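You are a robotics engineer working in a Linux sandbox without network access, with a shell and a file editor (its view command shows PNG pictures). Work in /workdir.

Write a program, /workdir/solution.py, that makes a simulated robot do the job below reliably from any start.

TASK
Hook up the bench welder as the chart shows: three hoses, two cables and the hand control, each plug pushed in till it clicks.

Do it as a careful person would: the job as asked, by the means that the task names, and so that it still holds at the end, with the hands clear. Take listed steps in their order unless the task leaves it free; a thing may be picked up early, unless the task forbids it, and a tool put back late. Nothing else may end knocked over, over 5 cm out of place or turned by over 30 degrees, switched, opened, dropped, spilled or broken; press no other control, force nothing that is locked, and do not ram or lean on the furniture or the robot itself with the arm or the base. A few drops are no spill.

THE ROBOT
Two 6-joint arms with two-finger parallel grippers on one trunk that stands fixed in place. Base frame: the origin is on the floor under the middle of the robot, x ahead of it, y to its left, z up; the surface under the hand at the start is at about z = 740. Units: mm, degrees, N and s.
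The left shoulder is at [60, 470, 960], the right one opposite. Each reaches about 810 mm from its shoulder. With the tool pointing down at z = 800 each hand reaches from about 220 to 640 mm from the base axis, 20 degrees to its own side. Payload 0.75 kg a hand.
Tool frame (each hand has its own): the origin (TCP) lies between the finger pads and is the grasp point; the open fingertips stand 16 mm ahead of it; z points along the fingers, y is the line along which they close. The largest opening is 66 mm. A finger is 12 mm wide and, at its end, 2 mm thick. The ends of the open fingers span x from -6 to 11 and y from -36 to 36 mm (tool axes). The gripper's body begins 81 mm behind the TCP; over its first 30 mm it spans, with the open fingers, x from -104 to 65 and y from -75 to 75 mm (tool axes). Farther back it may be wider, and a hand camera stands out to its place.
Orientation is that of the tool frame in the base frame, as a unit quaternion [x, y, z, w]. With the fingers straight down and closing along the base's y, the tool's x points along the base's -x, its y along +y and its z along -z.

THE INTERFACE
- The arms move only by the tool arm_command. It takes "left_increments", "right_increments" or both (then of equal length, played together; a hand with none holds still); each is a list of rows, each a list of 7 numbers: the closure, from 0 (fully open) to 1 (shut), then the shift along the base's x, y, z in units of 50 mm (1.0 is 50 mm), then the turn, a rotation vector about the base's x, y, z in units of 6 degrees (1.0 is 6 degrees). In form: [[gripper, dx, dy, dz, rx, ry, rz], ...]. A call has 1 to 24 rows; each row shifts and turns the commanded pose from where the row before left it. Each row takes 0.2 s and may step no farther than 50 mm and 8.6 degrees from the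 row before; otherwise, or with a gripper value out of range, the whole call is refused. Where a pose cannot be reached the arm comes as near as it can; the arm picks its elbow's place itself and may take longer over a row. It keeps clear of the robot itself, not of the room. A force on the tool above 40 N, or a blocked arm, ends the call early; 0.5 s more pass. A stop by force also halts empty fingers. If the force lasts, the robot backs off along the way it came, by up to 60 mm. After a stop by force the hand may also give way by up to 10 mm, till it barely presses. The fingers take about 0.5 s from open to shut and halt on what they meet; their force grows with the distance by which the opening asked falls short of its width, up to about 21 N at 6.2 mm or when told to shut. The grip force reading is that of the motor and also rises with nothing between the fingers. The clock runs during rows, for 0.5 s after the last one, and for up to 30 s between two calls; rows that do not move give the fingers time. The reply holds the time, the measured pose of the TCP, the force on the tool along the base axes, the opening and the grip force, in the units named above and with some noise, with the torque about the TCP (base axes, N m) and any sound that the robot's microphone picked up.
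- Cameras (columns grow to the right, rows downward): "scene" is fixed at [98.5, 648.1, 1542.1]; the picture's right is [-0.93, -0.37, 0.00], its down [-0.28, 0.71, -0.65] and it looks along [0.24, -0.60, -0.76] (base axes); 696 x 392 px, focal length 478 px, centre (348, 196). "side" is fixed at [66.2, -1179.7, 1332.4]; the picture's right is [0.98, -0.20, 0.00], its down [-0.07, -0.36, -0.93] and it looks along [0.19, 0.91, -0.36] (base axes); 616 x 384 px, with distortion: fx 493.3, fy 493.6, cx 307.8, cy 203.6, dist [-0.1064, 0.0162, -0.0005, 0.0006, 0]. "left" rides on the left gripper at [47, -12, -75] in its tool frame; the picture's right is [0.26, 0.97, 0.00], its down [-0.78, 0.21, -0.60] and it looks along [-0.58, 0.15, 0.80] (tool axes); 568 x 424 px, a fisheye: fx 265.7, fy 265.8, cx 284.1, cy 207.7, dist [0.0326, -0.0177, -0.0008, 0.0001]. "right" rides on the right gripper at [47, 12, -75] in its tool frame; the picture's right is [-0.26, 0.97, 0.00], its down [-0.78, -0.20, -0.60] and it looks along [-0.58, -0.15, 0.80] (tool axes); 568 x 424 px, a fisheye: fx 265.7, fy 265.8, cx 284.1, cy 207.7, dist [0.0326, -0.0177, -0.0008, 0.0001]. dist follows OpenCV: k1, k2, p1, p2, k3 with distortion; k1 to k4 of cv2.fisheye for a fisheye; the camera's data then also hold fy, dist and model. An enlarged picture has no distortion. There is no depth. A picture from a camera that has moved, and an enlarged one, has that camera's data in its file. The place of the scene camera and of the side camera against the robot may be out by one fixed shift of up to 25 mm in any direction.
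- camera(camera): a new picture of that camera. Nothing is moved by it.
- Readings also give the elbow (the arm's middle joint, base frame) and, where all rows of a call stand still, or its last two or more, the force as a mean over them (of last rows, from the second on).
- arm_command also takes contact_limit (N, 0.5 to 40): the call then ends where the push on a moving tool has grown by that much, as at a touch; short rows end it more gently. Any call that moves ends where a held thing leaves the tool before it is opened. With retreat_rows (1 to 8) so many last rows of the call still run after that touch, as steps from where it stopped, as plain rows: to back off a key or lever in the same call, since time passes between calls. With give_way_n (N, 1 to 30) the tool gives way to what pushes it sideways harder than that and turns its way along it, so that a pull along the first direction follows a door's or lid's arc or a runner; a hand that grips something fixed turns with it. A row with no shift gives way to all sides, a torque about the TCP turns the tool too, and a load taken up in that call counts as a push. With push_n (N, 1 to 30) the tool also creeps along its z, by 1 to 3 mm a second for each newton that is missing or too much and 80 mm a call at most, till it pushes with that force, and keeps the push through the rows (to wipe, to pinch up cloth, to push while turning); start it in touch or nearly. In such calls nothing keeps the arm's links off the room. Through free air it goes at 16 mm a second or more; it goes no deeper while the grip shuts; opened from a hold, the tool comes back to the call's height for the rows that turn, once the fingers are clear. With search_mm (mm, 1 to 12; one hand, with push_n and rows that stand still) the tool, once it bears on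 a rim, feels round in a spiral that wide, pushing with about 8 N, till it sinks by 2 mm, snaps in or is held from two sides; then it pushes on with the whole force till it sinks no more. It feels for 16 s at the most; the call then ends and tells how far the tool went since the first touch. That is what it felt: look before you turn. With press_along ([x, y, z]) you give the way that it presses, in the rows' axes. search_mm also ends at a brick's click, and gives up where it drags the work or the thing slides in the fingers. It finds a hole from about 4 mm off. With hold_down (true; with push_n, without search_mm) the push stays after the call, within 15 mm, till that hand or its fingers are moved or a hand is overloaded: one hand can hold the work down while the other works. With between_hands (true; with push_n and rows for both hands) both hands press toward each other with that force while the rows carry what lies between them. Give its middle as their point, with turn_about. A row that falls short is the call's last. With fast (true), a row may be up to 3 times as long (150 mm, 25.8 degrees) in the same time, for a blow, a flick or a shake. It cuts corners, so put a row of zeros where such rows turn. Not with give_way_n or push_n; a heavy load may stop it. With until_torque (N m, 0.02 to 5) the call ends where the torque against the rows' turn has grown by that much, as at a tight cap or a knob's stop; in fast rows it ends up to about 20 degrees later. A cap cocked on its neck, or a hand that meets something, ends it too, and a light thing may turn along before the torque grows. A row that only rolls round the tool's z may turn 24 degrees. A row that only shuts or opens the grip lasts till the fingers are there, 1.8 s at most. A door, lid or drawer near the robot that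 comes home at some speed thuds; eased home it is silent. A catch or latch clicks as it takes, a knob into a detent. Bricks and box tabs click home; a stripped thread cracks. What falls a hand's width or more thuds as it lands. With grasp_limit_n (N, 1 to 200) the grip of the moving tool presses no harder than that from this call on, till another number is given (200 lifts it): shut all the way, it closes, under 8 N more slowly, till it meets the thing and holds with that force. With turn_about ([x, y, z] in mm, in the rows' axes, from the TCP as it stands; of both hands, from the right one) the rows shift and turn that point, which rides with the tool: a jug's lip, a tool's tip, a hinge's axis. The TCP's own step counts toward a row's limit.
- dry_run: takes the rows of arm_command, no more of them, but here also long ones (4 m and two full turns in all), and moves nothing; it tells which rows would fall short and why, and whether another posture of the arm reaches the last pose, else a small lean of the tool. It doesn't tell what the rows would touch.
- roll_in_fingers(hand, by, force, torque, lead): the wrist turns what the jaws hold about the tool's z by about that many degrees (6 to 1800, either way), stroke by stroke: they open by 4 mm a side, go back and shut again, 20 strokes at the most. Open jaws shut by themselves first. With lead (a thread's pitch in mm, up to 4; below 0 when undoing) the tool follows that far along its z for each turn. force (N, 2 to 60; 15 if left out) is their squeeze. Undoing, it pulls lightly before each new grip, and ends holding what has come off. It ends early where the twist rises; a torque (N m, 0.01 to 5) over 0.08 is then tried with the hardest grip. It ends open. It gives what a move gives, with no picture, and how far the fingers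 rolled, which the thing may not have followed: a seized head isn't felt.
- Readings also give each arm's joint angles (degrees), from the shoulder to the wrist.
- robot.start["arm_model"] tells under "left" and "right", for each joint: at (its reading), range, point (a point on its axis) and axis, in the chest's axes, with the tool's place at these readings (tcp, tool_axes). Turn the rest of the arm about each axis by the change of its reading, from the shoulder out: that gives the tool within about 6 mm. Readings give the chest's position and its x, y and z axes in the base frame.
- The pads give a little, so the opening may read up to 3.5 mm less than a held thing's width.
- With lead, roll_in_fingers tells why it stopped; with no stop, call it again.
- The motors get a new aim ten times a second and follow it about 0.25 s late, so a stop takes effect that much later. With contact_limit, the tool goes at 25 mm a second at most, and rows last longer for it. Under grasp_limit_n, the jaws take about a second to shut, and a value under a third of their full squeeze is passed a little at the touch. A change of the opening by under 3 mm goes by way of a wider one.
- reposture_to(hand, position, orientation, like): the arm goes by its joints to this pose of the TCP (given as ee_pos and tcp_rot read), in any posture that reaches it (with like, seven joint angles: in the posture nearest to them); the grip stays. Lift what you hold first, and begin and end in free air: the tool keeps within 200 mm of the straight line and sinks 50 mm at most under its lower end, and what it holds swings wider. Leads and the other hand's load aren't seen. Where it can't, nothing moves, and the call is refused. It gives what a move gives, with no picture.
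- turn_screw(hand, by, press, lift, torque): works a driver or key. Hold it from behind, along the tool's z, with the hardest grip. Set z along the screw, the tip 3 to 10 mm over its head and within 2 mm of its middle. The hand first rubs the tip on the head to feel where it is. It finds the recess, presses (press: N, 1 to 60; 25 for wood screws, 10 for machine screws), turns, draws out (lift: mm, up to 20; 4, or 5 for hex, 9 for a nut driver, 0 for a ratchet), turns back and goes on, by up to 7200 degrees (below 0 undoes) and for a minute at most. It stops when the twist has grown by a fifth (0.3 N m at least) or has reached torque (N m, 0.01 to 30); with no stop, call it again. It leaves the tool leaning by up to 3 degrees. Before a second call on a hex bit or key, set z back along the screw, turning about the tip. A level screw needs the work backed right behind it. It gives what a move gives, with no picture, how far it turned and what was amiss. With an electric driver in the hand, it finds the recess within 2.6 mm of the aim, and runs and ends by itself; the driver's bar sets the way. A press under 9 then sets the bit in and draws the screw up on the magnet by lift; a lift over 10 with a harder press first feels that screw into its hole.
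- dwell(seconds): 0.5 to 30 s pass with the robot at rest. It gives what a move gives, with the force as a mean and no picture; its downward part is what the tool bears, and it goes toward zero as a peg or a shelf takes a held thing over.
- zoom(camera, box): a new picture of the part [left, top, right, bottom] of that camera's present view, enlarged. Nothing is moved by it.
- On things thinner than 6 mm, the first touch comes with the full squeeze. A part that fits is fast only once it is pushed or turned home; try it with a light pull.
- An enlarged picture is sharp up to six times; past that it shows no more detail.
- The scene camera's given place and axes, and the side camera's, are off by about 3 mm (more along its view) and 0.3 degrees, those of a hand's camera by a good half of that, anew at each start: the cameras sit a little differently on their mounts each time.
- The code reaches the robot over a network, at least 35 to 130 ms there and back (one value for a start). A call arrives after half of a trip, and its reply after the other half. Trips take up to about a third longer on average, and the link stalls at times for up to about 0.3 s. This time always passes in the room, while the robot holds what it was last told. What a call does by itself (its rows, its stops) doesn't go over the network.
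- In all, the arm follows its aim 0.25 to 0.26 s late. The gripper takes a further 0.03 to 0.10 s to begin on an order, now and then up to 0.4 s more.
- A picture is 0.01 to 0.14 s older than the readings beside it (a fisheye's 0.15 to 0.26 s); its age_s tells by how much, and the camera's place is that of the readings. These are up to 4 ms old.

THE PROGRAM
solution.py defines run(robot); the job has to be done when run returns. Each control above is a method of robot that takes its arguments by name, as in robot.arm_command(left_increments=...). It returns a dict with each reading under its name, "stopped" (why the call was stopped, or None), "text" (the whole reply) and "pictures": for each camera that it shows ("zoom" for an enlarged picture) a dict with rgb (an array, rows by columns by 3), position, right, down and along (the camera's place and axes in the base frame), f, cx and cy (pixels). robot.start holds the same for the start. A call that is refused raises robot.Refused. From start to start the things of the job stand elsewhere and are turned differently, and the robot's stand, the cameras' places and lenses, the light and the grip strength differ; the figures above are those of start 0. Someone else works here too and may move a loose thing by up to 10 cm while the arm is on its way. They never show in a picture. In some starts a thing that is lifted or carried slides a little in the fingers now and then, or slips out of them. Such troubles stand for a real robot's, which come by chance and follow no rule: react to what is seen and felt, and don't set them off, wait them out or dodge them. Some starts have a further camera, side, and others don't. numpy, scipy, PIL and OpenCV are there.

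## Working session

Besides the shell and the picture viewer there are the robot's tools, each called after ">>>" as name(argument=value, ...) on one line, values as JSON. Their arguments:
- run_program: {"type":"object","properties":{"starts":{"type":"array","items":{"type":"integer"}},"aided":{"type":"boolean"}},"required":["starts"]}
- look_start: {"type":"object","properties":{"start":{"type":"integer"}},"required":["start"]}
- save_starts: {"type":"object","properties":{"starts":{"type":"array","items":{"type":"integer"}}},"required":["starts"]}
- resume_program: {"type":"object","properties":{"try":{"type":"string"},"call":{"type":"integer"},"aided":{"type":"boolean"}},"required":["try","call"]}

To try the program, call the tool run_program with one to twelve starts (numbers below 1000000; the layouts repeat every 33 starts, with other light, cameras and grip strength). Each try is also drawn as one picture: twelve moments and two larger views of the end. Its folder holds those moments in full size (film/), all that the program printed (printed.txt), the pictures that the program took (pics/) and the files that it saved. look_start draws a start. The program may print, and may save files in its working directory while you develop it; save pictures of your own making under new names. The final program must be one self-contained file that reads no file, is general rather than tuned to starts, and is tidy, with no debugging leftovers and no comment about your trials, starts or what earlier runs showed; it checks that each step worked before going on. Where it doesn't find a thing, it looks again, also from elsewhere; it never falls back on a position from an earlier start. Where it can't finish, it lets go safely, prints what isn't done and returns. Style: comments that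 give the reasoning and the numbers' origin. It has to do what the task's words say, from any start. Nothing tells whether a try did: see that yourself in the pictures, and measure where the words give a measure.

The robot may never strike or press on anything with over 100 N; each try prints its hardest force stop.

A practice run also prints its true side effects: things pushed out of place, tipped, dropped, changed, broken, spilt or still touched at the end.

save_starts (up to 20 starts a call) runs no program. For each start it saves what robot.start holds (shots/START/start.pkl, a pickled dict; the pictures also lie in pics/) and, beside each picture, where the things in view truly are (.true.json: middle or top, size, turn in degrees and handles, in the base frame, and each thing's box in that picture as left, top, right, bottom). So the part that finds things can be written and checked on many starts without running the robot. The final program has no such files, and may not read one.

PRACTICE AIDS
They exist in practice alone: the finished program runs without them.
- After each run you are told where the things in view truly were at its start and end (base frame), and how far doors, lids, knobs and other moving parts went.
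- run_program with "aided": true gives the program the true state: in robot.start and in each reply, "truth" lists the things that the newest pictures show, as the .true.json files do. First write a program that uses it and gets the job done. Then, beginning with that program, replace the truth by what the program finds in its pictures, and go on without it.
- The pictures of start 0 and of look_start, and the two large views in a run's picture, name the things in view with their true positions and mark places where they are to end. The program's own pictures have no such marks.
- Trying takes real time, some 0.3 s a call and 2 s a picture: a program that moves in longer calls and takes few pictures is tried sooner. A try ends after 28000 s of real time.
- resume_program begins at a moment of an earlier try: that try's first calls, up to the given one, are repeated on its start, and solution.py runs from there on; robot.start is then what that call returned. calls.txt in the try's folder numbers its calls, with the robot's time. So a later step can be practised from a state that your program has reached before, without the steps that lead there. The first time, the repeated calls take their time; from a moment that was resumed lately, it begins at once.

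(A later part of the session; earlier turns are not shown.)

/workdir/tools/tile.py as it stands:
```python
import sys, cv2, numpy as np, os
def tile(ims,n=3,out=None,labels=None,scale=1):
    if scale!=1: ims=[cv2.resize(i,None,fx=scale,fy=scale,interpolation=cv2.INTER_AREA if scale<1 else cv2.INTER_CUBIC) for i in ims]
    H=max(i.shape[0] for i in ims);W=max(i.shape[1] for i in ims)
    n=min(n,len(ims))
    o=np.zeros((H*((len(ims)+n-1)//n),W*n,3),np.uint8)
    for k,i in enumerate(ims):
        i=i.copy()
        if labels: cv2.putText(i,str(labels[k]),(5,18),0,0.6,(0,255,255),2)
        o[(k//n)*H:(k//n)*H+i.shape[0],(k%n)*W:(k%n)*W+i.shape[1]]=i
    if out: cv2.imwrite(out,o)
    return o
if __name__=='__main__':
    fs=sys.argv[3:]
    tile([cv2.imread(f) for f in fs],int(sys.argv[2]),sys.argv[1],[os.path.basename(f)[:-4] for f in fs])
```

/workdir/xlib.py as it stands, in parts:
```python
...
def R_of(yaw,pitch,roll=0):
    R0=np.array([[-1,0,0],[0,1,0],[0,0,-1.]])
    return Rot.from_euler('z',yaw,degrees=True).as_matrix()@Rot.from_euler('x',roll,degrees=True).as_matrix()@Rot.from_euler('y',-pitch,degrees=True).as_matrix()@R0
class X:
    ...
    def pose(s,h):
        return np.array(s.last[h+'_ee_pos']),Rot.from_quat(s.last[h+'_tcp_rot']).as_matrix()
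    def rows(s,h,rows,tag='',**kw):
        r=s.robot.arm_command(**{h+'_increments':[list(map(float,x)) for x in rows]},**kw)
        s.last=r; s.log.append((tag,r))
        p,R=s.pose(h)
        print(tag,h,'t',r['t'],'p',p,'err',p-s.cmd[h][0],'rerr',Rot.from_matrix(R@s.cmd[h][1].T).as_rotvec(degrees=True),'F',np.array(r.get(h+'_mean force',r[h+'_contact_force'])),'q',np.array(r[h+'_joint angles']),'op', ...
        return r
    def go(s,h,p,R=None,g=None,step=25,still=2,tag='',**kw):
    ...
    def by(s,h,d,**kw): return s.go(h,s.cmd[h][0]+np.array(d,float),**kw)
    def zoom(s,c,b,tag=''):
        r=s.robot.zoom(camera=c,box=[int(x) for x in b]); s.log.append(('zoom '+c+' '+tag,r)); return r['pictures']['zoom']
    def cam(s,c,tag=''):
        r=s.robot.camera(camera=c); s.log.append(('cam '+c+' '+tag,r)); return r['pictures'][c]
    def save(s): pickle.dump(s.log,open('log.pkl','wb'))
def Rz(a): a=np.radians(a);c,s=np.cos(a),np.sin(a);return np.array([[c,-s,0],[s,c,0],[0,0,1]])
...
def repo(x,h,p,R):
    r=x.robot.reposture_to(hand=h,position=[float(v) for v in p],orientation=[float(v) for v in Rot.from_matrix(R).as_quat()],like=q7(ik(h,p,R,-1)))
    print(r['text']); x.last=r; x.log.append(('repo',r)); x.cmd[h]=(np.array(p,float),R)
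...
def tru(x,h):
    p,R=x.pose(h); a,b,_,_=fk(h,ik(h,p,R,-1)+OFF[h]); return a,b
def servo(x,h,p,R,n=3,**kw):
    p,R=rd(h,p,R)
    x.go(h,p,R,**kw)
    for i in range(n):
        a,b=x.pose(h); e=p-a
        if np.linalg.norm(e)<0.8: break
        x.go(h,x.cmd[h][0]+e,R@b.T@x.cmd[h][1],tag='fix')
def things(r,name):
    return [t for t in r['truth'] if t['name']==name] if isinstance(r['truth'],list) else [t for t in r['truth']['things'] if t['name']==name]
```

>>> run_program(starts=[0], aided=true)

```text
start 0: the program ran to its end; ended at 19 s after 21 calls; force stops 3, the hardest at 44 N; side effects: tig cooler supply plug is still touched; picture: runs/008_start0/film.png
truly, at the start (base frame, mm): blue hose middle [330.0, 251.0, 744.0]; blue plug middle [395.0, 331.0, 748.0], turned -78.0 degrees; blue plug middle [422.0, 204.0, 748.0], turned -78.0 degrees; red hose middle [271.0, 234.0, 744.0]; red plug middle [356.0, 385.0, 748.0], turned -76.0 degrees; red plug middle [416.0, 140.0, 748.0], turned -76.0 degrees; green hose middle [314.0, -14.0, 744.0]; green plug middle [392.0, 41.0, 747.0], turned -91.0 degrees; green plug middle [391.0, -72.0, 747.0], turned -91.0 degrees; black cable middle [239.0, -51.0, 744.0]; black plug middle [336.0, 83.0, 751.0], turned -80.0 degrees; black plug middle [374.0, -145.0, 751.0], turned -80.0 degrees; yellow cable middle [299.0, -366.0, 745.0]; yellow plug middle [360.0, -278.0, 751.0], turned -75.0 degrees; yellow plug middle [396.0, -411.0, 751.0], turned -75.0 degrees; grey lead middle [252.0, -236.0, 745.0]
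truly, at the end (base frame, mm): blue hose middle [317.0, 256.0, 766.0]; blue plug middle [371.0, 339.0, 795.0], turned -76.0 degrees; blue plug middle [414.0, 205.0, 748.0], turned -83.0 degrees; red hose middle [271.0, 234.0, 744.0]; red plug middle [356.0, 385.0, 748.0], turned -76.0 degrees; red plug middle [416.0, 140.0, 748.0], turned -76.0 degrees; green hose middle [314.0, -14.0, 744.0]; green plug middle [392.0, 41.0, 747.0], turned -91.0 degrees; green plug middle [391.0, -72.0, 747.0], turned -91.0 degrees; black cable middle [239.0, -51.0, 744.0]; black plug middle [336.0, 83.0, 751.0], turned -80.0 degrees; black plug middle [374.0, -145.0, 751.0], turned -80.0 degrees; yellow cable middle [299.0, -366.0, 745.0]; yellow plug middle [360.0, -278.0, 751.0], turned -75.0 degrees; yellow plug middle [396.0, -411.0, 751.0], turned -75.0 degrees; grey lead middle [252.0, -236.0, 745.0]
23.07   1.54  20.84] rerr [-0.46  0.06 -0.16] F [-23.42   9.86  31.7 ] q [ 39.6  25.7   0.  141.2  70.4 -33.  -25.8] op 38.9 0.1 stopped in row 3 (left hand): the force on the tool passed its limit at 44 N (the readings are from after the stop); the commanded pose is now the measured one {'stops so far': '3, the hardest at 44 N', 'stopped in row 3 (left hand)': 'the force on the tool passed its limit at 44 N (the readings are from after the stop); the commanded pose is now the measured one'}
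 left t 16.7 p [377.4 339.5 757.9] err [-21.87  -0.46  21.44] rerr [-0.76 -0.16 -0.65] F [-1.86 -0.02  1.1 ] q [ 39.6  25.7   0.  141.1  69.4 -32.9 -25.1] op 15.0 20.9 None {'stops so far': '3, the hardest at 44 N'}
t: 16.7
left_ee_pos: [377.4, 339.5, 757.9]
left_tcp_rot: [-0.069, 0.939, 0.056, 0.332]
left_contact_force: [-1.5, 0.3, 0.6]
left_mean force: [-1.86, -0.02, 1.1]
left_moment: [0.14, -0.26, -0.01]
left_opening: 15.0
left_finger_force: 20.9
left_joint angles: [39.6, 25.7, 0.0, 141.1, 69.4, -32.9, -25.1]
left_elbow: [200.1, 352.1, 1205.0]
right_ee_pos: [262.5, -122.4, 1074.0]
right_tcp_rot: [0.0, 1.0, -0.007, -0.002]
right_contact_force: [-0.2, -0.2, -0.4]
right_mean force: [0.21, 0.13, 0.24]
right_moment: [0.03, 0.04, 0.03]
right_opening: 66.0
right_finger_force: 0.0
right_joint angles: [59.9, 9.1, 0.0, 75.7, -0.2, 96.0, 59.8]
right_elbow: [109.8, -379.1, 1244.9]
left joints allow a turn about the tool's z of: [150.0, -200.0]
chest position: [-0.1, 0.1, 959.9]
chest axes: [[1.0, 0.0, 0.0001], [0.0, 1.0, 0.0001], [-0.0001, -0.0001, 1.0]]
stops so far: 3, the hardest at 44 N
[{'name': 'blue plug', 'centre': [394.0, 336.0, 748.0], 'size': [16.0, 16.0, 57.0], 'yaw': -76.0, 'tilt': 90, 'foot_top_z': [740.0, 756.0]}, {'name': 'blue plug', 'centre': [422.0, 204.0, 748.0], 'size': [16.0, 16.0, 57.0], 'yaw': -78.0, 'tilt': 90, 'foot_top_z': [740.0, 756.0]}]
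 left t 18.4 p [354.6 340.8 804.4] err [-19.67   0.84  17.94] rerr [-0.3   0.45 -0.33] F [ 4.7  -4.18 -6.92] q [ 42.9  13.1   0.  145.3  87.2 -32.  -42.2] op 14.9 21.0 None {'stops so far': '3, the hardest at 44 N'}
[{'name': 'blue plug', 'centre': [371.0, 339.0, 795.0], 'size': [16.0, 16.0, 57.0], 'yaw': -76.0, 'tilt': 90, 'foot_top_z': [787.0, 803.0]}, {'name': 'blue plug', 'centre': [414.0, 205.0, 748.0], 'size': [16.0, 16.0, 57.0], 'yaw': -83.0, 'tilt': 90, 'foot_top_z': [738.0, 758.0]}] (array([358.82, 329.04, 810.4 ]), array([[-0.75, -0.2 ,  0.63],
       [-0.15,  0.98,  0.13],
       [-0.65,  0.  , -0.76]]))
```

```bash
cd /workdir && cut -c1-330 runs/008_start0/printed.txt | head -50; ls runs/008_start0/pics; python3 tools/tile.py v/a.png 4 $(ls runs/008_start0/pics/*.png | grep -v 000_)
```

```text
t: 3.2
left_ee_pos: [299.5, 339.5, 896.8]
left_tcp_rot: [0.001, 0.941, 0.0, 0.339]
left_contact_force: [4.8, -5.0, -2.6]
left_moment: [-0.17, 0.0, -0.22]
left_opening: 66.3
left_finger_force: 0.0
left_joint angles: [49.2, -18.7, 0.0, 153.8, 117.4, -32.8, -80.1]
left_elbow: [35.6, 501.2, 1265.3]
right_ee_pos: [262.6, -122.4, 1074.0]
right_tcp_rot: [0.0, 1.0, -0.007, -0.002]
right_contact_force: [1.8, 0.3, 0.4]
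right_moment: [0.0, 0.06, 0.01]
right_opening: 66.0
right_finger_force: 0.1
right_joint angles: [59.9, 9.1, 0.0, 75.7, -0.2, 96.0, 59.8]
right_elbow: [109.8, -379.1, 1244.9]
chest position: [-0.0, 0.1, 959.9]
chest axes: [[1.0, 0.0, 0.0], [0.0, 1.0, 0.0], [0.0, 0.0, 1.0]]
 left t 5.2 p [361.8 341.7 794.5] err [-4.57  0.76 -2.13] rerr [ 0.36  0.85 -0.16] F [-3.76  2.78  3.52] q [ 41.3  15.6   0.  143.7  86.  -30.9 -42.1] op 40.1 0.1 None {}
fix left t 6.4 p [367.7 340.9 795.8] err [-3.24  0.72 -2.96] rerr [ 0.23  0.66 -0.07] F [-4.48  3.09  4.34] q [ 40.8  16.    0.  143.2  83.9 -31.3 -40.1] op 40.1 0.0 None {}
fix left t 7.6 p [367.6 341.2 795.7] err [-2.01  0.98 -3.88] rerr [0.02 0.47 0.24] F [ 0.93 -0.17 -1.42] q [ 40.7  16.    0.  143.2  84.  -31.3 -40.1] op 40.1 0.0 None {}
fix left t 8.8 p [366.3 341.3 795.1] err [-2.08  1.34 -5.41] rerr [0.44 0.7  0.06] F [ 3.84 -2.3  -4.87] q [ 40.9  16.    0.  143.2  84.9 -31.3 -41.3] op 40.1 0.1 None {}
[{'name': 'blue plug', 'centre': [395.0, 331.0, 748.0], 'size': [16.0, 16.0, 57.0], 'yaw': -78.0, 'tilt': 90, 'foot_top_z': [740.0, 756.0]}, {'name': 'blue plug', 'centre': [422.0, 204.0, 748.0], 'size': [16.0, 16.0, 57.0], 'yaw': -78.0, 'tilt': 90, 'foot_top_z': [740.0, 756.0]}]
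 left t 10.2 p [373.7 343.5 757.7] err [-7.22  1.51  5.46] rerr [0.   0.46 0.48] F [-8.37  3.58 12.32] q [ 39.5  25.2   0.  141.2  72.6 -32.2 -27.7] op 40.0 0.0 stopped in row 4 (left hand): the force on the tool passed its limit at 40 N (the readings are from after the stop); the commanded pose is now the measured one {'stops s
fix left t 11.8 p [374.3 343.3 757.5] err [-13.84   2.82  10.72] rerr [-0.11  0.67  0.67] F [-20.61   6.67  28.33] q [ 39.4  25.3   0.  141.3  71.4 -32.4 -26.7] op 40.0 0.0 stopped in row 3 (left hand): the force on the tool passed its limit at 41 N (the readings are from after the stop); the commanded pose is now the measured o
fix left t 13.5 p [376.4 341.2 757.3] err [-18.35   2.03  15.78] rerr [-0.4   0.57  0.03] F [-11.55   4.15  15.07] q [ 39.3  25.5   0.  141.2  69.7 -32.4 -25.7] op 38.1 0.1 None {'stops so far': '2, the hardest at 41 N'}
fix left t 14.6 p [376.2 341.5 757.3] err [-23.07   1.54  20.84] rerr [-0.46  0.06 -0.16] F [-23.42   9.86  31.7 ] q [ 39.6  25.7   0.  141.2  70.4 -33.  -25.8] op 38.9 0.1 stopped in row 3 (left hand): the force on the tool passed its limit at 44 N (the readings are from after the stop); the commanded pose is now the measured o
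 left t 16.7 p [377.4 339.5 757.9] err [-21.87  -0.46  21.44] rerr [-0.76 -0.16 -0.65] F [-1.86 -0.02  1.1 ] q [ 39.6  25.7   0.  141.1  69.4 -32.9 -25.1] op 15.0 20.9 None {'stops so far': '3, the hardest at 44 N'}
t: 16.7
left_ee_pos: [377.4, 339.5, 757.9]
left_tcp_rot: [-0.069, 0.939, 0.056, 0.332]
left_contact_force: [-1.5, 0.3, 0.6]
left_mean force: [-1.86, -0.02, 1.1]
left_moment: [0.14, -0.26, -0.01]
left_opening: 15.0
left_finger_force: 20.9
left_joint angles: [39.6, 25.7, 0.0, 141.1, 69.4, -32.9, -25.1]
left_elbow: [200.1, 352.1, 1205.0]
right_ee_pos: [262.5, -122.4, 1074.0]
right_tcp_rot: [0.0, 1.0, -0.007, -0.002]
right_contact_force: [-0.2, -0.2, -0.4]
right_mean force: [0.21, 0.13, 0.24]
right_moment: [0.03, 0.04, 0.03]
right_opening: 66.0
right_finger_force: 0.0
right_joint angles: [59.9, 9.1, 0.0, 75.7, -0.2, 96.0, 59.8]
right_elbow: [109.8, -379.1, 1244.9]
left joints allow a turn about the tool's z of: [150.0, -200.0]
chest position: [-0.1, 0.1, 959.9]
000_left.json
000_left.png
000_right.json
000_right.png
000_scene.json
000_scene.png
000_side.json
000_side.png
007_left.json
007_left.png
008_zoom.json
008_zoom.png
014_left.json
014_left.png
015_zoom.json
015_zoom.png
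016_scene.json
016_scene.png
017_side.json
017_side.png
019_zoom.json
019_zoom.png
021_zoom.json
021_zoom.png
022_scene.json
022_scene.png
023_side.json
023_side.png
```

View /workdir/v/a.png

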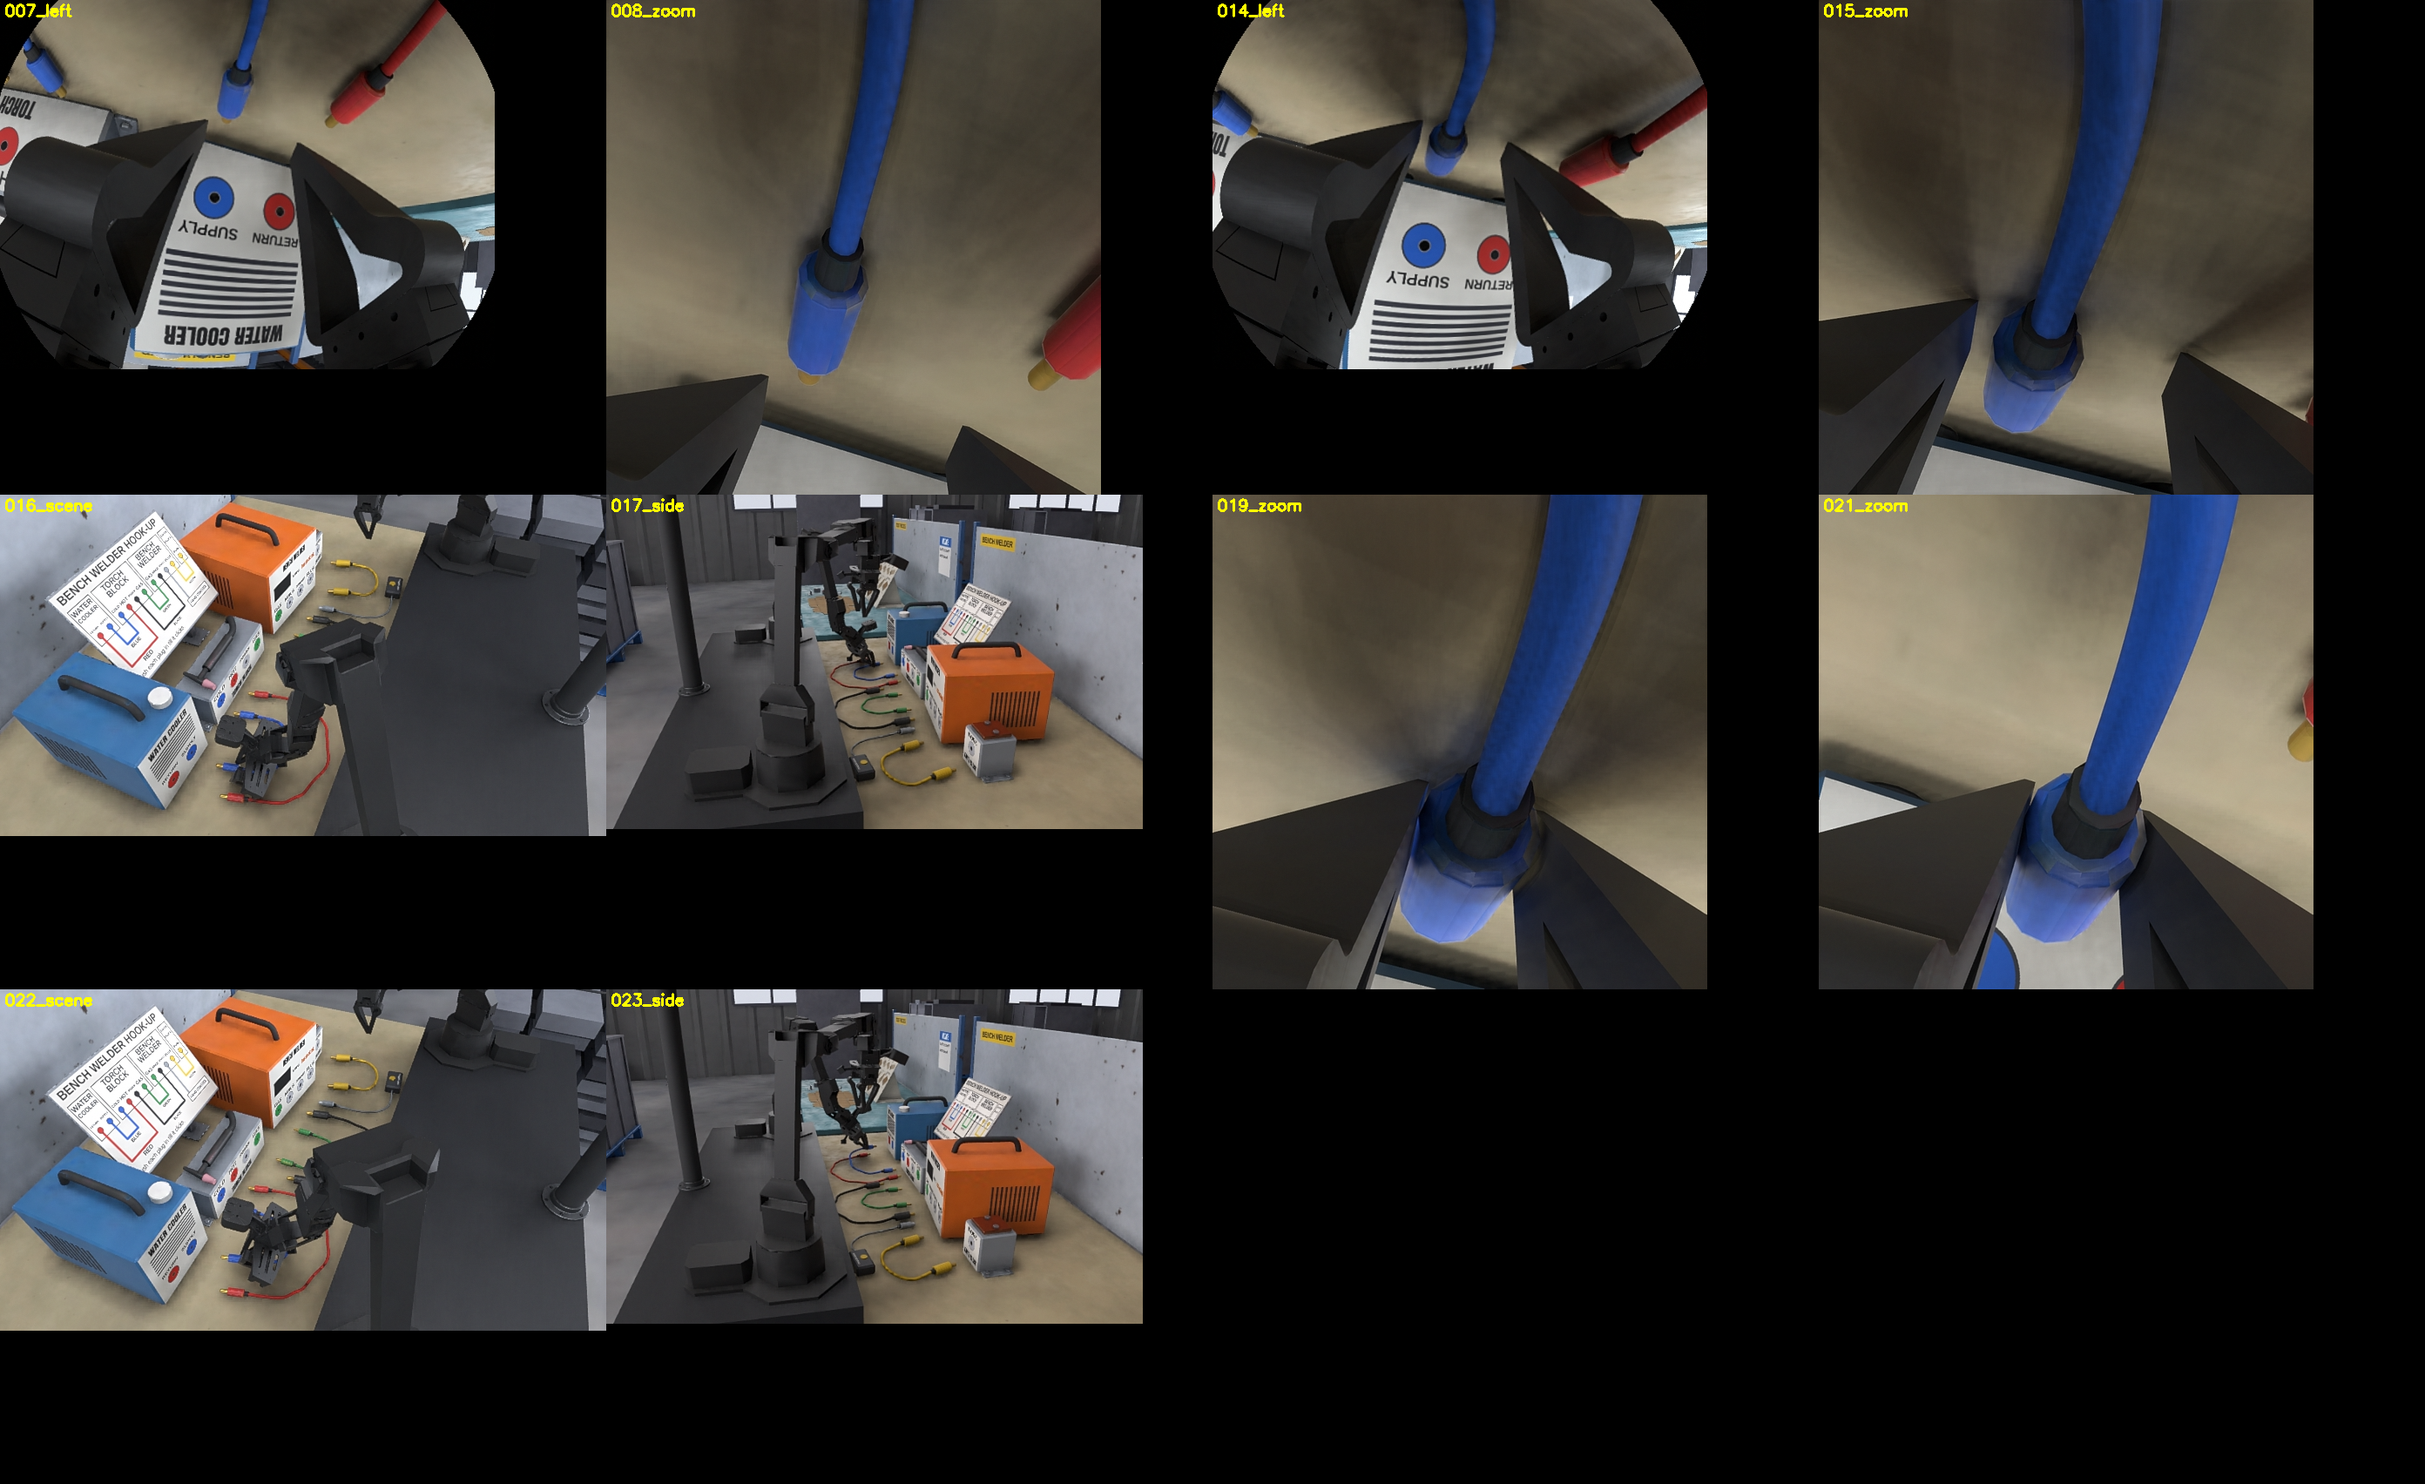

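```bash
cd /workdir && python3 - <<'E'
s=open('xlib.py').read()
s=s.replace("""        p,R=s.pose(h)
        print(tag,h""","""        p,R=s.pose(h)
        if r['stopped'] or 'commanded pose is now' in r['text']: s.cmd[h]=(p,R)
        print(tag,h""")
s=s.replace("not in('t','text','pictures','truth','stopped')","not in('t','text','pictures','truth','stopped') and not k.startswith('stop')")
open('xlib.py','w').write(s)
E
cat xlib.py - > solution.py <<'E'
def pl(x,name='blue plug'):
    print('   ',[(t['centre'],t['yaw'],t['tilt'],t['foot_top_z']) for t in things(x.log[-1][1],name)], tru(x,'left')[0])
def run(robot):
    x=X(robot); h='left'
    repo(x,'left',[300,340,900],R_of(0,40))
    yaw=12; d=Rz(yaw)[:,0]
    c=np.array([395,331-5,748.]); R=R_of(yaw,40)
    tcp=c-7*d+[0,0,15]
    x.g[h]=0.4
    servo(x,h,tcp+[0,0,25],R,n=1)
    x.by(h,[0,0,-35],contact_limit=6,step=10)
    x.by(h,[0,0,1])
    x.zoom(h,[204,60,364,220]); pl(x)
    r=x.by(h,[0,0,0],g=1,still=4)
    x.zoom(h,[204,60,364,220]); pl(x)
    x.by(h,[-10,0,50])
    x.zoom(h,[204,60,364,220]); pl(x)
    R=R_of(-2.3,40)
    servo(x,h,[464.4-28-7-25,344.3+2.4,798+15],R)
    x.zoom(h,[204,60,364,220]); pl(x)
    x.zoom('side',[270,140,330,200])
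    r=x.by(h,[40,-1.6,0],contact_limit=6,step=10); print(r['stopped'])
    x.zoom(h,[204,60,364,220]); pl(x)
    r=x.rows(h,[[1,0,0,0,0,0,0]]*4,push_n=20,press_along=[1,-0.04,0],search_mm=6); print(r['text'][-700:])
    x.zoom(h,[204,60,364,220]); pl(x)
    x.zoom('side',[270,140,330,200]); x.cam('scene')
    x.save()
E
```

```text
(no output)
```

>>> run_program(starts=[0], aided=true)

```text
start 0: the program ran to its end; ended at 25 s after 20 calls; force stops 0; side effects: tig cooler supply plug is still touched; picture: runs/009_start0/film.png
truly, at the start (base frame, mm): blue hose middle [330.0, 251.0, 744.0]; blue plug middle [395.0, 331.0, 748.0], turned -78.0 degrees; blue plug middle [422.0, 204.0, 748.0], turned -78.0 degrees; red hose middle [271.0, 234.0, 744.0]; red plug middle [356.0, 385.0, 748.0], turned -76.0 degrees; red plug middle [416.0, 140.0, 748.0], turned -76.0 degrees; green hose middle [314.0, -14.0, 744.0]; green plug middle [392.0, 41.0, 747.0], turned -91.0 degrees; green plug middle [391.0, -72.0, 747.0], turned -91.0 degrees; black cable middle [239.0, -51.0, 744.0]; black plug middle [336.0, 83.0, 751.0], turned -80.0 degrees; black plug middle [374.0, -145.0, 751.0], turned -80.0 degrees; yellow cable middle [299.0, -366.0, 745.0]; yellow plug middle [360.0, -278.0, 751.0], turned -75.0 degrees; yellow plug middle [396.0, -411.0, 751.0], turned -75.0 degrees; grey lead middle [252.0, -236.0, 745.0]
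truly, at the end (base frame, mm): blue hose middle [356.0, 294.0, 766.0]; blue plug middle [450.0, 349.0, 795.0], turned -92.0 degrees; blue plug middle [415.0, 209.0, 748.0], turned -105.0 degrees; red hose middle [271.0, 234.0, 744.0]; red plug middle [356.0, 385.0, 748.0], turned -76.0 degrees; red plug middle [416.0, 140.0, 748.0], turned -76.0 degrees; green hose middle [314.0, -14.0, 744.0]; green plug middle [392.0, 41.0, 747.0], turned -91.0 degrees; green plug middle [391.0, -72.0, 747.0], turned -91.0 degrees; black cable middle [239.0, -51.0, 744.0]; black plug middle [336.0, 83.0, 751.0], turned -80.0 degrees; black plug middle [374.0, -145.0, 751.0], turned -80.0 degrees; yellow cable middle [299.0, -366.0, 745.0]; yellow plug middle [360.0, -278.0, 751.0], turned -75.0 degrees; yellow plug middle [396.0, -411.0, 751.0], turned -75.0 degrees; grey lead middle [252.0, -236.0, 745.0]
.21] F [ 5.06 -4.04 -6.64] q [ 40.3  15.    0.  141.1  89.7 -31.3 -47.3] op 14.7 21.2 None {}
    [([387.0, 335.0, 795.0], -77.0, 90, [787.0, 803.0]), ([422.0, 201.0, 748.0], -83.0, 90, [738.0, 758.0])] [380.61 326.3  810.86]
 left t 15.1 p [400.4 356.  801.1] err [ 1.09 -1.92 -5.22] rerr [-0.14  0.6  -0.26] F [ 4.72 -3.52 -6.28] q [ 27.4  14.2   0.  143.5  53.4 -20.2 -34.8] op 14.7 21.0 None {}
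fix left t 16.4 p [399.  358.4 806.5] err [ 0.77 -1.43 -5.04] rerr [-0.2   0.72 -0.13] F [ 6.15 -3.1  -6.62] q [ 27.4  12.8   0.  144.1  54.9 -20.3 -36.1] op 14.7 21.4 None {}
    [([410.0, 353.0, 797.0], -91.0, 89, [789.0, 805.0]), ([415.0, 208.0, 748.0], -101.0, 90, [738.0, 759.0])] [404.1  347.22 813.18]
 left t 17.9 p [404.3 358.  807.5] err [0. 0. 0.] rerr [0. 0. 0.] F [ 3.4 -2.7 -2.2] q [ 26.9  13.2   0.  143.3  54.7 -20.  -36.3] op 14.7 21.1 stopped in row 2 (left hand): the force on the tool changed by as much as was asked; the commanded pose now lies on the row's line, as far along as the tool got {}
stopped in row 2 (left hand): the force on the tool changed by as much as was asked; the commanded pose now lies on the row's line, as far along as the tool got
    [([416.0, 352.0, 798.0], -91.0, 90, [790.0, 806.0]), ([415.0, 209.0, 748.0], -102.0, 90, [737.0, 759.0])] [409.38 346.78 814.27]
 left t 24.4 p [440.2 354.2 803.5] err [0. 0. 0.] rerr [0. 0. 0.] F [-12.19   2.65   3.42] q [ 24.1  17.3   0.  135.4  63.  -16.2 -48.5] op 14.7 21.0 stopped in row 4 (left hand): it sank and bears again, or is held from two sides; the commanded pose is now the measured one {'the left tool went since the first touch': [6.7, -0.4, -1.5], 'heard': 'snap'}
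_ee_pos: [262.5, -122.4, 1074.0]
right_tcp_rot: [0.0, 1.0, -0.007, -0.002]
right_contact_force: [0.1, 0.5, -0.2]
right_mean force: [0.18, 0.06, 0.17]
right_moment: [0.05, 0.05, -0.01]
right_opening: 66.0
right_finger_force: 0.1
right_joint angles: [59.9, 9.1, 0.0, 75.7, -0.2, 96.0, 59.8]
right_elbow: [109.8, -379.1, 1244.9]
left joints allow a turn about the tool's z of: [130.0, -220.0]
the left tool went since the first touch: [6.7, -0.4, -1.5]
chest position: [-0.3, -0.0, 959.9]
chest axes: [[1.0, 0.0, 0.0003], [0.0, 1.0, 0.0001], [-0.0003, -0.0001, 1.0]]
heard: snap
stopped in row 4 (left hand): it sank and bears again, or is held from two sides; the commanded pose is now the measured one
    [([450.0, 349.0, 795.0], -92.0, 91, [786.0, 803.0]), ([415.0, 209.0, 748.0], -105.0, 90, [738.0, 759.0])] [445.25 343.11 810.64]
```

```bash
cd /workdir && cut -c1-420 runs/009_start0/printed.txt | tail -n +20; cat runs/009_start0/calls.txt | tr '\n' ';'; python3 tools/tile.py v/a.png 4 $(ls runs/009_start0/pics/*zoom.png | grep -v 000_)
```

```text
 left t 5.5 p [379.4 338.3 781.3] err [-4.23  1.49 -0.63] rerr [ 0.01  0.81 -0.18] F [-3.77  2.64  3.94] q [ 39.1  19.9   0.  140.5  81.4 -30.1 -39.2] op 40.1 0.1 None {}
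fix left t 6.7 p [383.9 337.9 780.4] err [-3.95  2.58 -2.16] rerr [0.29 1.01 0.05] F [-3.94  3.28  4.86] q [ 39.1  20.8   0.  139.6  81.4 -31.  -38.8] op 40.1 0.0 None {}
 left t 8.6 p [383.3 337.9 757.7] err [0. 0. 0.] rerr [0. 0. 0.] F [-4.8  1.2  1.9] q [ 39.4  26.1   0.  139.1  73.9 -32.5 -29.6] op 39.5 0.1 stopped in row 4 (left hand): the force on the tool changed by as much as was asked; the commanded pose now lies on the row's line, as far along as the tool got {}
 left t 9.8 p [383.2 338.  757.8] err [-0.1  0.1 -0.9] rerr [0.06 0.11 0.15] F [-2.79  0.93  0.08] q [ 39.4  26.1   0.  139.   74.4 -32.4 -30.2] op 39.9 0.0 None {}
    [([395.0, 331.0, 748.0], -78.0, 90, [740.0, 756.0]), ([422.0, 204.0, 748.0], -78.0, 90, [740.0, 756.0])] [387.92 325.15 763.4 ]
 left t 11.7 p [384.9 337.5 758.1] err [ 1.6 -0.4 -0.6] rerr [-0.16 -0.1  -0.55] F [ 0.73 -1.91 -0.02] q [ 39.1  26.1   0.  139.   73.1 -32.2 -29.6] op 14.7 21.4 None {}
    [([396.0, 333.0, 748.0], -77.0, 90, [740.0, 756.0]), ([422.0, 204.0, 748.0], -78.0, 90, [740.0, 756.0])] [389.6  324.62 763.74]
 left t 13.4 p [376.3 338.  804.5] err [ 3.   0.1 -4.2] rerr [ 0.07  0.12 -0.21] F [ 5.06 -4.04 -6.64] q [ 40.3  15.    0.  141.1  89.7 -31.3 -47.3] op 14.7 21.2 None {}
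    [([387.0, 335.0, 795.0], -77.0, 90, [787.0, 803.0]), ([422.0, 201.0, 748.0], -83.0, 90, [738.0, 758.0])] [380.61 326.3  810.86]
 left t 15.1 p [400.4 356.  801.1] err [ 1.09 -1.92 -5.22] rerr [-0.14  0.6  -0.26] F [ 4.72 -3.52 -6.28] q [ 27.4  14.2   0.  143.5  53.4 -20.2 -34.8] op 14.7 21.0 None {}
fix left t 16.4 p [399.  358.4 806.5] err [ 0.77 -1.43 -5.04] rerr [-0.2   0.72 -0.13] F [ 6.15 -3.1  -6.62] q [ 27.4  12.8   0.  144.1  54.9 -20.3 -36.1] op 14.7 21.4 None {}
    [([410.0, 353.0, 797.0], -91.0, 89, [789.0, 805.0]), ([415.0, 208.0, 748.0], -101.0, 90, [738.0, 759.0])] [404.1  347.22 813.18]
 left t 17.9 p [404.3 358.  807.5] err [0. 0. 0.] rerr [0. 0. 0.] F [ 3.4 -2.7 -2.2] q [ 26.9  13.2   0.  143.3  54.7 -20.  -36.3] op 14.7 21.1 stopped in row 2 (left hand): the force on the tool changed by as much as was asked; the commanded pose now lies on the row's line, as far along as the tool got {}
stopped in row 2 (left hand): the force on the tool changed by as much as was asked; the commanded pose now lies on the row's line, as far along as the tool got
    [([416.0, 352.0, 798.0], -91.0, 90, [790.0, 806.0]), ([415.0, 209.0, 748.0], -102.0, 90, [737.0, 759.0])] [409.38 346.78 814.27]
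 left t 24.4 p [440.2 354.2 803.5] err [0. 0. 0.] rerr [0. 0. 0.] F [-12.19   2.65   3.42] q [ 24.1  17.3   0.  135.4  63.  -16.2 -48.5] op 14.7 21.0 stopped in row 4 (left hand): it sank and bears again, or is held from two sides; the commanded pose is now the measured one {'the left tool went since the first touch': [6.7, -0.4, -1.5], 'heard': 'snap'}
_ee_pos: [262.5, -122.4, 1074.0]
right_tcp_rot: [0.0, 1.0, -0.007, -0.002]
right_contact_force: [0.1, 0.5, -0.2]
right_mean force: [0.18, 0.06, 0.17]
right_moment: [0.05, 0.05, -0.01]
right_opening: 66.0
right_finger_force: 0.1
right_joint angles: [59.9, 9.1, 0.0, 75.7, -0.2, 96.0, 59.8]
right_elbow: [109.8, -379.1, 1244.9]
left joints allow a turn about the tool's z of: [130.0, -220.0]
the left tool went since the first touch: [6.7, -0.4, -1.5]
chest position: [-0.3, -0.0, 959.9]
chest axes: [[1.0, 0.0, 0.0003], [0.0, 1.0, 0.0001], [-0.0003, -0.0001, 1.0]]
heard: snap
stopped in row 4 (left hand): it sank and bears again, or is held from two sides; the commanded pose is now the measured one
    [([450.0, 349.0, 795.0], -92.0, 91, [786.0, 803.0]), ([415.0, 209.0, 748.0], -105.0, 90, [738.0, 759.0])] [445.25 343.11 810.64]
1 3.3 s reposture_to;2 5.5 s arm_command;3 6.7 s arm_command;4 8.6 s arm_command;5 9.8 s arm_command;6 9.9 s zoom;7 11.7 s arm_command;8 11.8 s zoom;9 13.4 s arm_command;10 13.4 s zoom;11 15.1 s arm_command;12 16.4 s arm_command;13 16.4 s zoom;14 16.5 s zoom;15 17.9 s arm_command;16 17.9 s zoom;17 24.4 s arm_command;18 24.5 s zoom;19 24.6 s zoom;20 24.7 s camera;
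```

View /workdir/v/a.png

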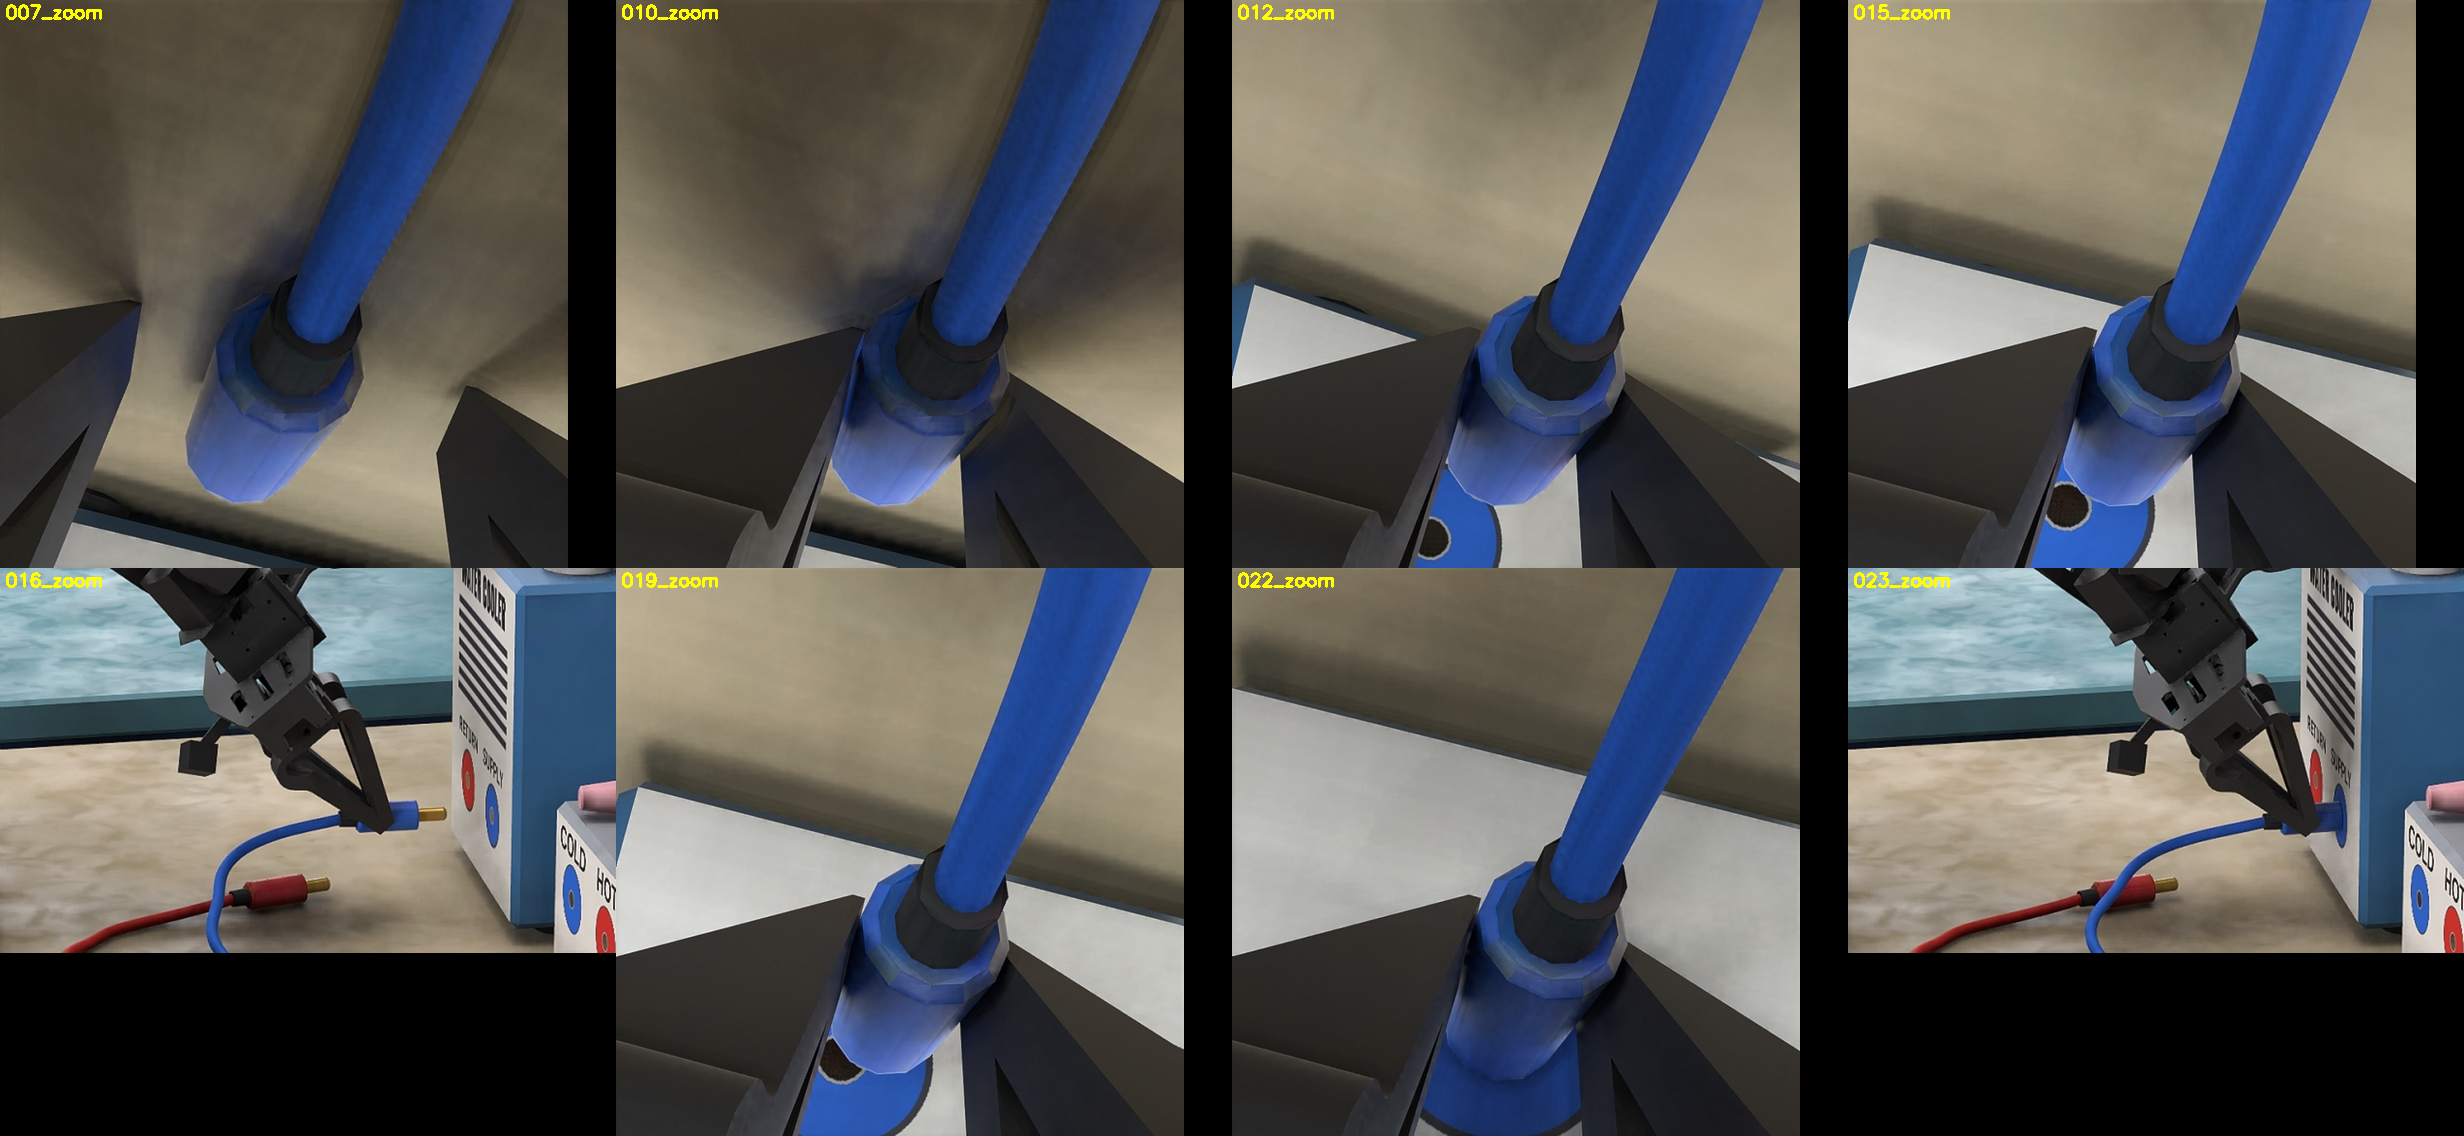

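```bash
cd /workdir && cat xlib.py - > solution.py <<'E'
def pl(x,name='blue plug'):
    t=things(x.log[-1][1],name)[0]
    print('   >>',t['centre'],t['yaw'],t['tilt'],t['foot_top_z'], x.last.get('heard'), x.last.get('the left tool went since the first touch'))
    return np.array(t['centre'])
def run(robot):
    x=X(robot); h='left'; x.g[h]=1
    r=robot.dwell(seconds=0.5); x.last=r; x.cmd[h]=x.pose(h); R=x.cmd[h][1]
    x.zoom(h,[204,60,364,220])
    for off in ((6,0),(0,5),(4,0),(0,-4),(-3,0),(0,3),(2,0),(0,0)):
        x.by(h,[0,0,0]); c=pl(x)
        for i in range(4):
            e=np.array([430,349.6+off[0],795+off[1]])-c
            if np.abs(e[1:]).max()<0.7: break
            x.by(h,e,tag='fix'); c=pl(x)
        print('OFF',off)
        r=x.rows(h,[[1,0,0,0,0,0,0]]*16,push_n=15,press_along=[1,-0.04,0],tag='PUSH'); pl(x)
        x.cmd[h]=(x.pose(h)[0],R)
        if r.get('heard'): break
        x.by(h,[-18,0,0])
    x.zoom(h,[204,60,364,220])
    for i in range(8):
        x.by(h,[-4,0,0],tag='pull'); pl(x)
    x.zoom(h,[204,60,364,220])
    x.save()
E
```

```text
(no output)
```

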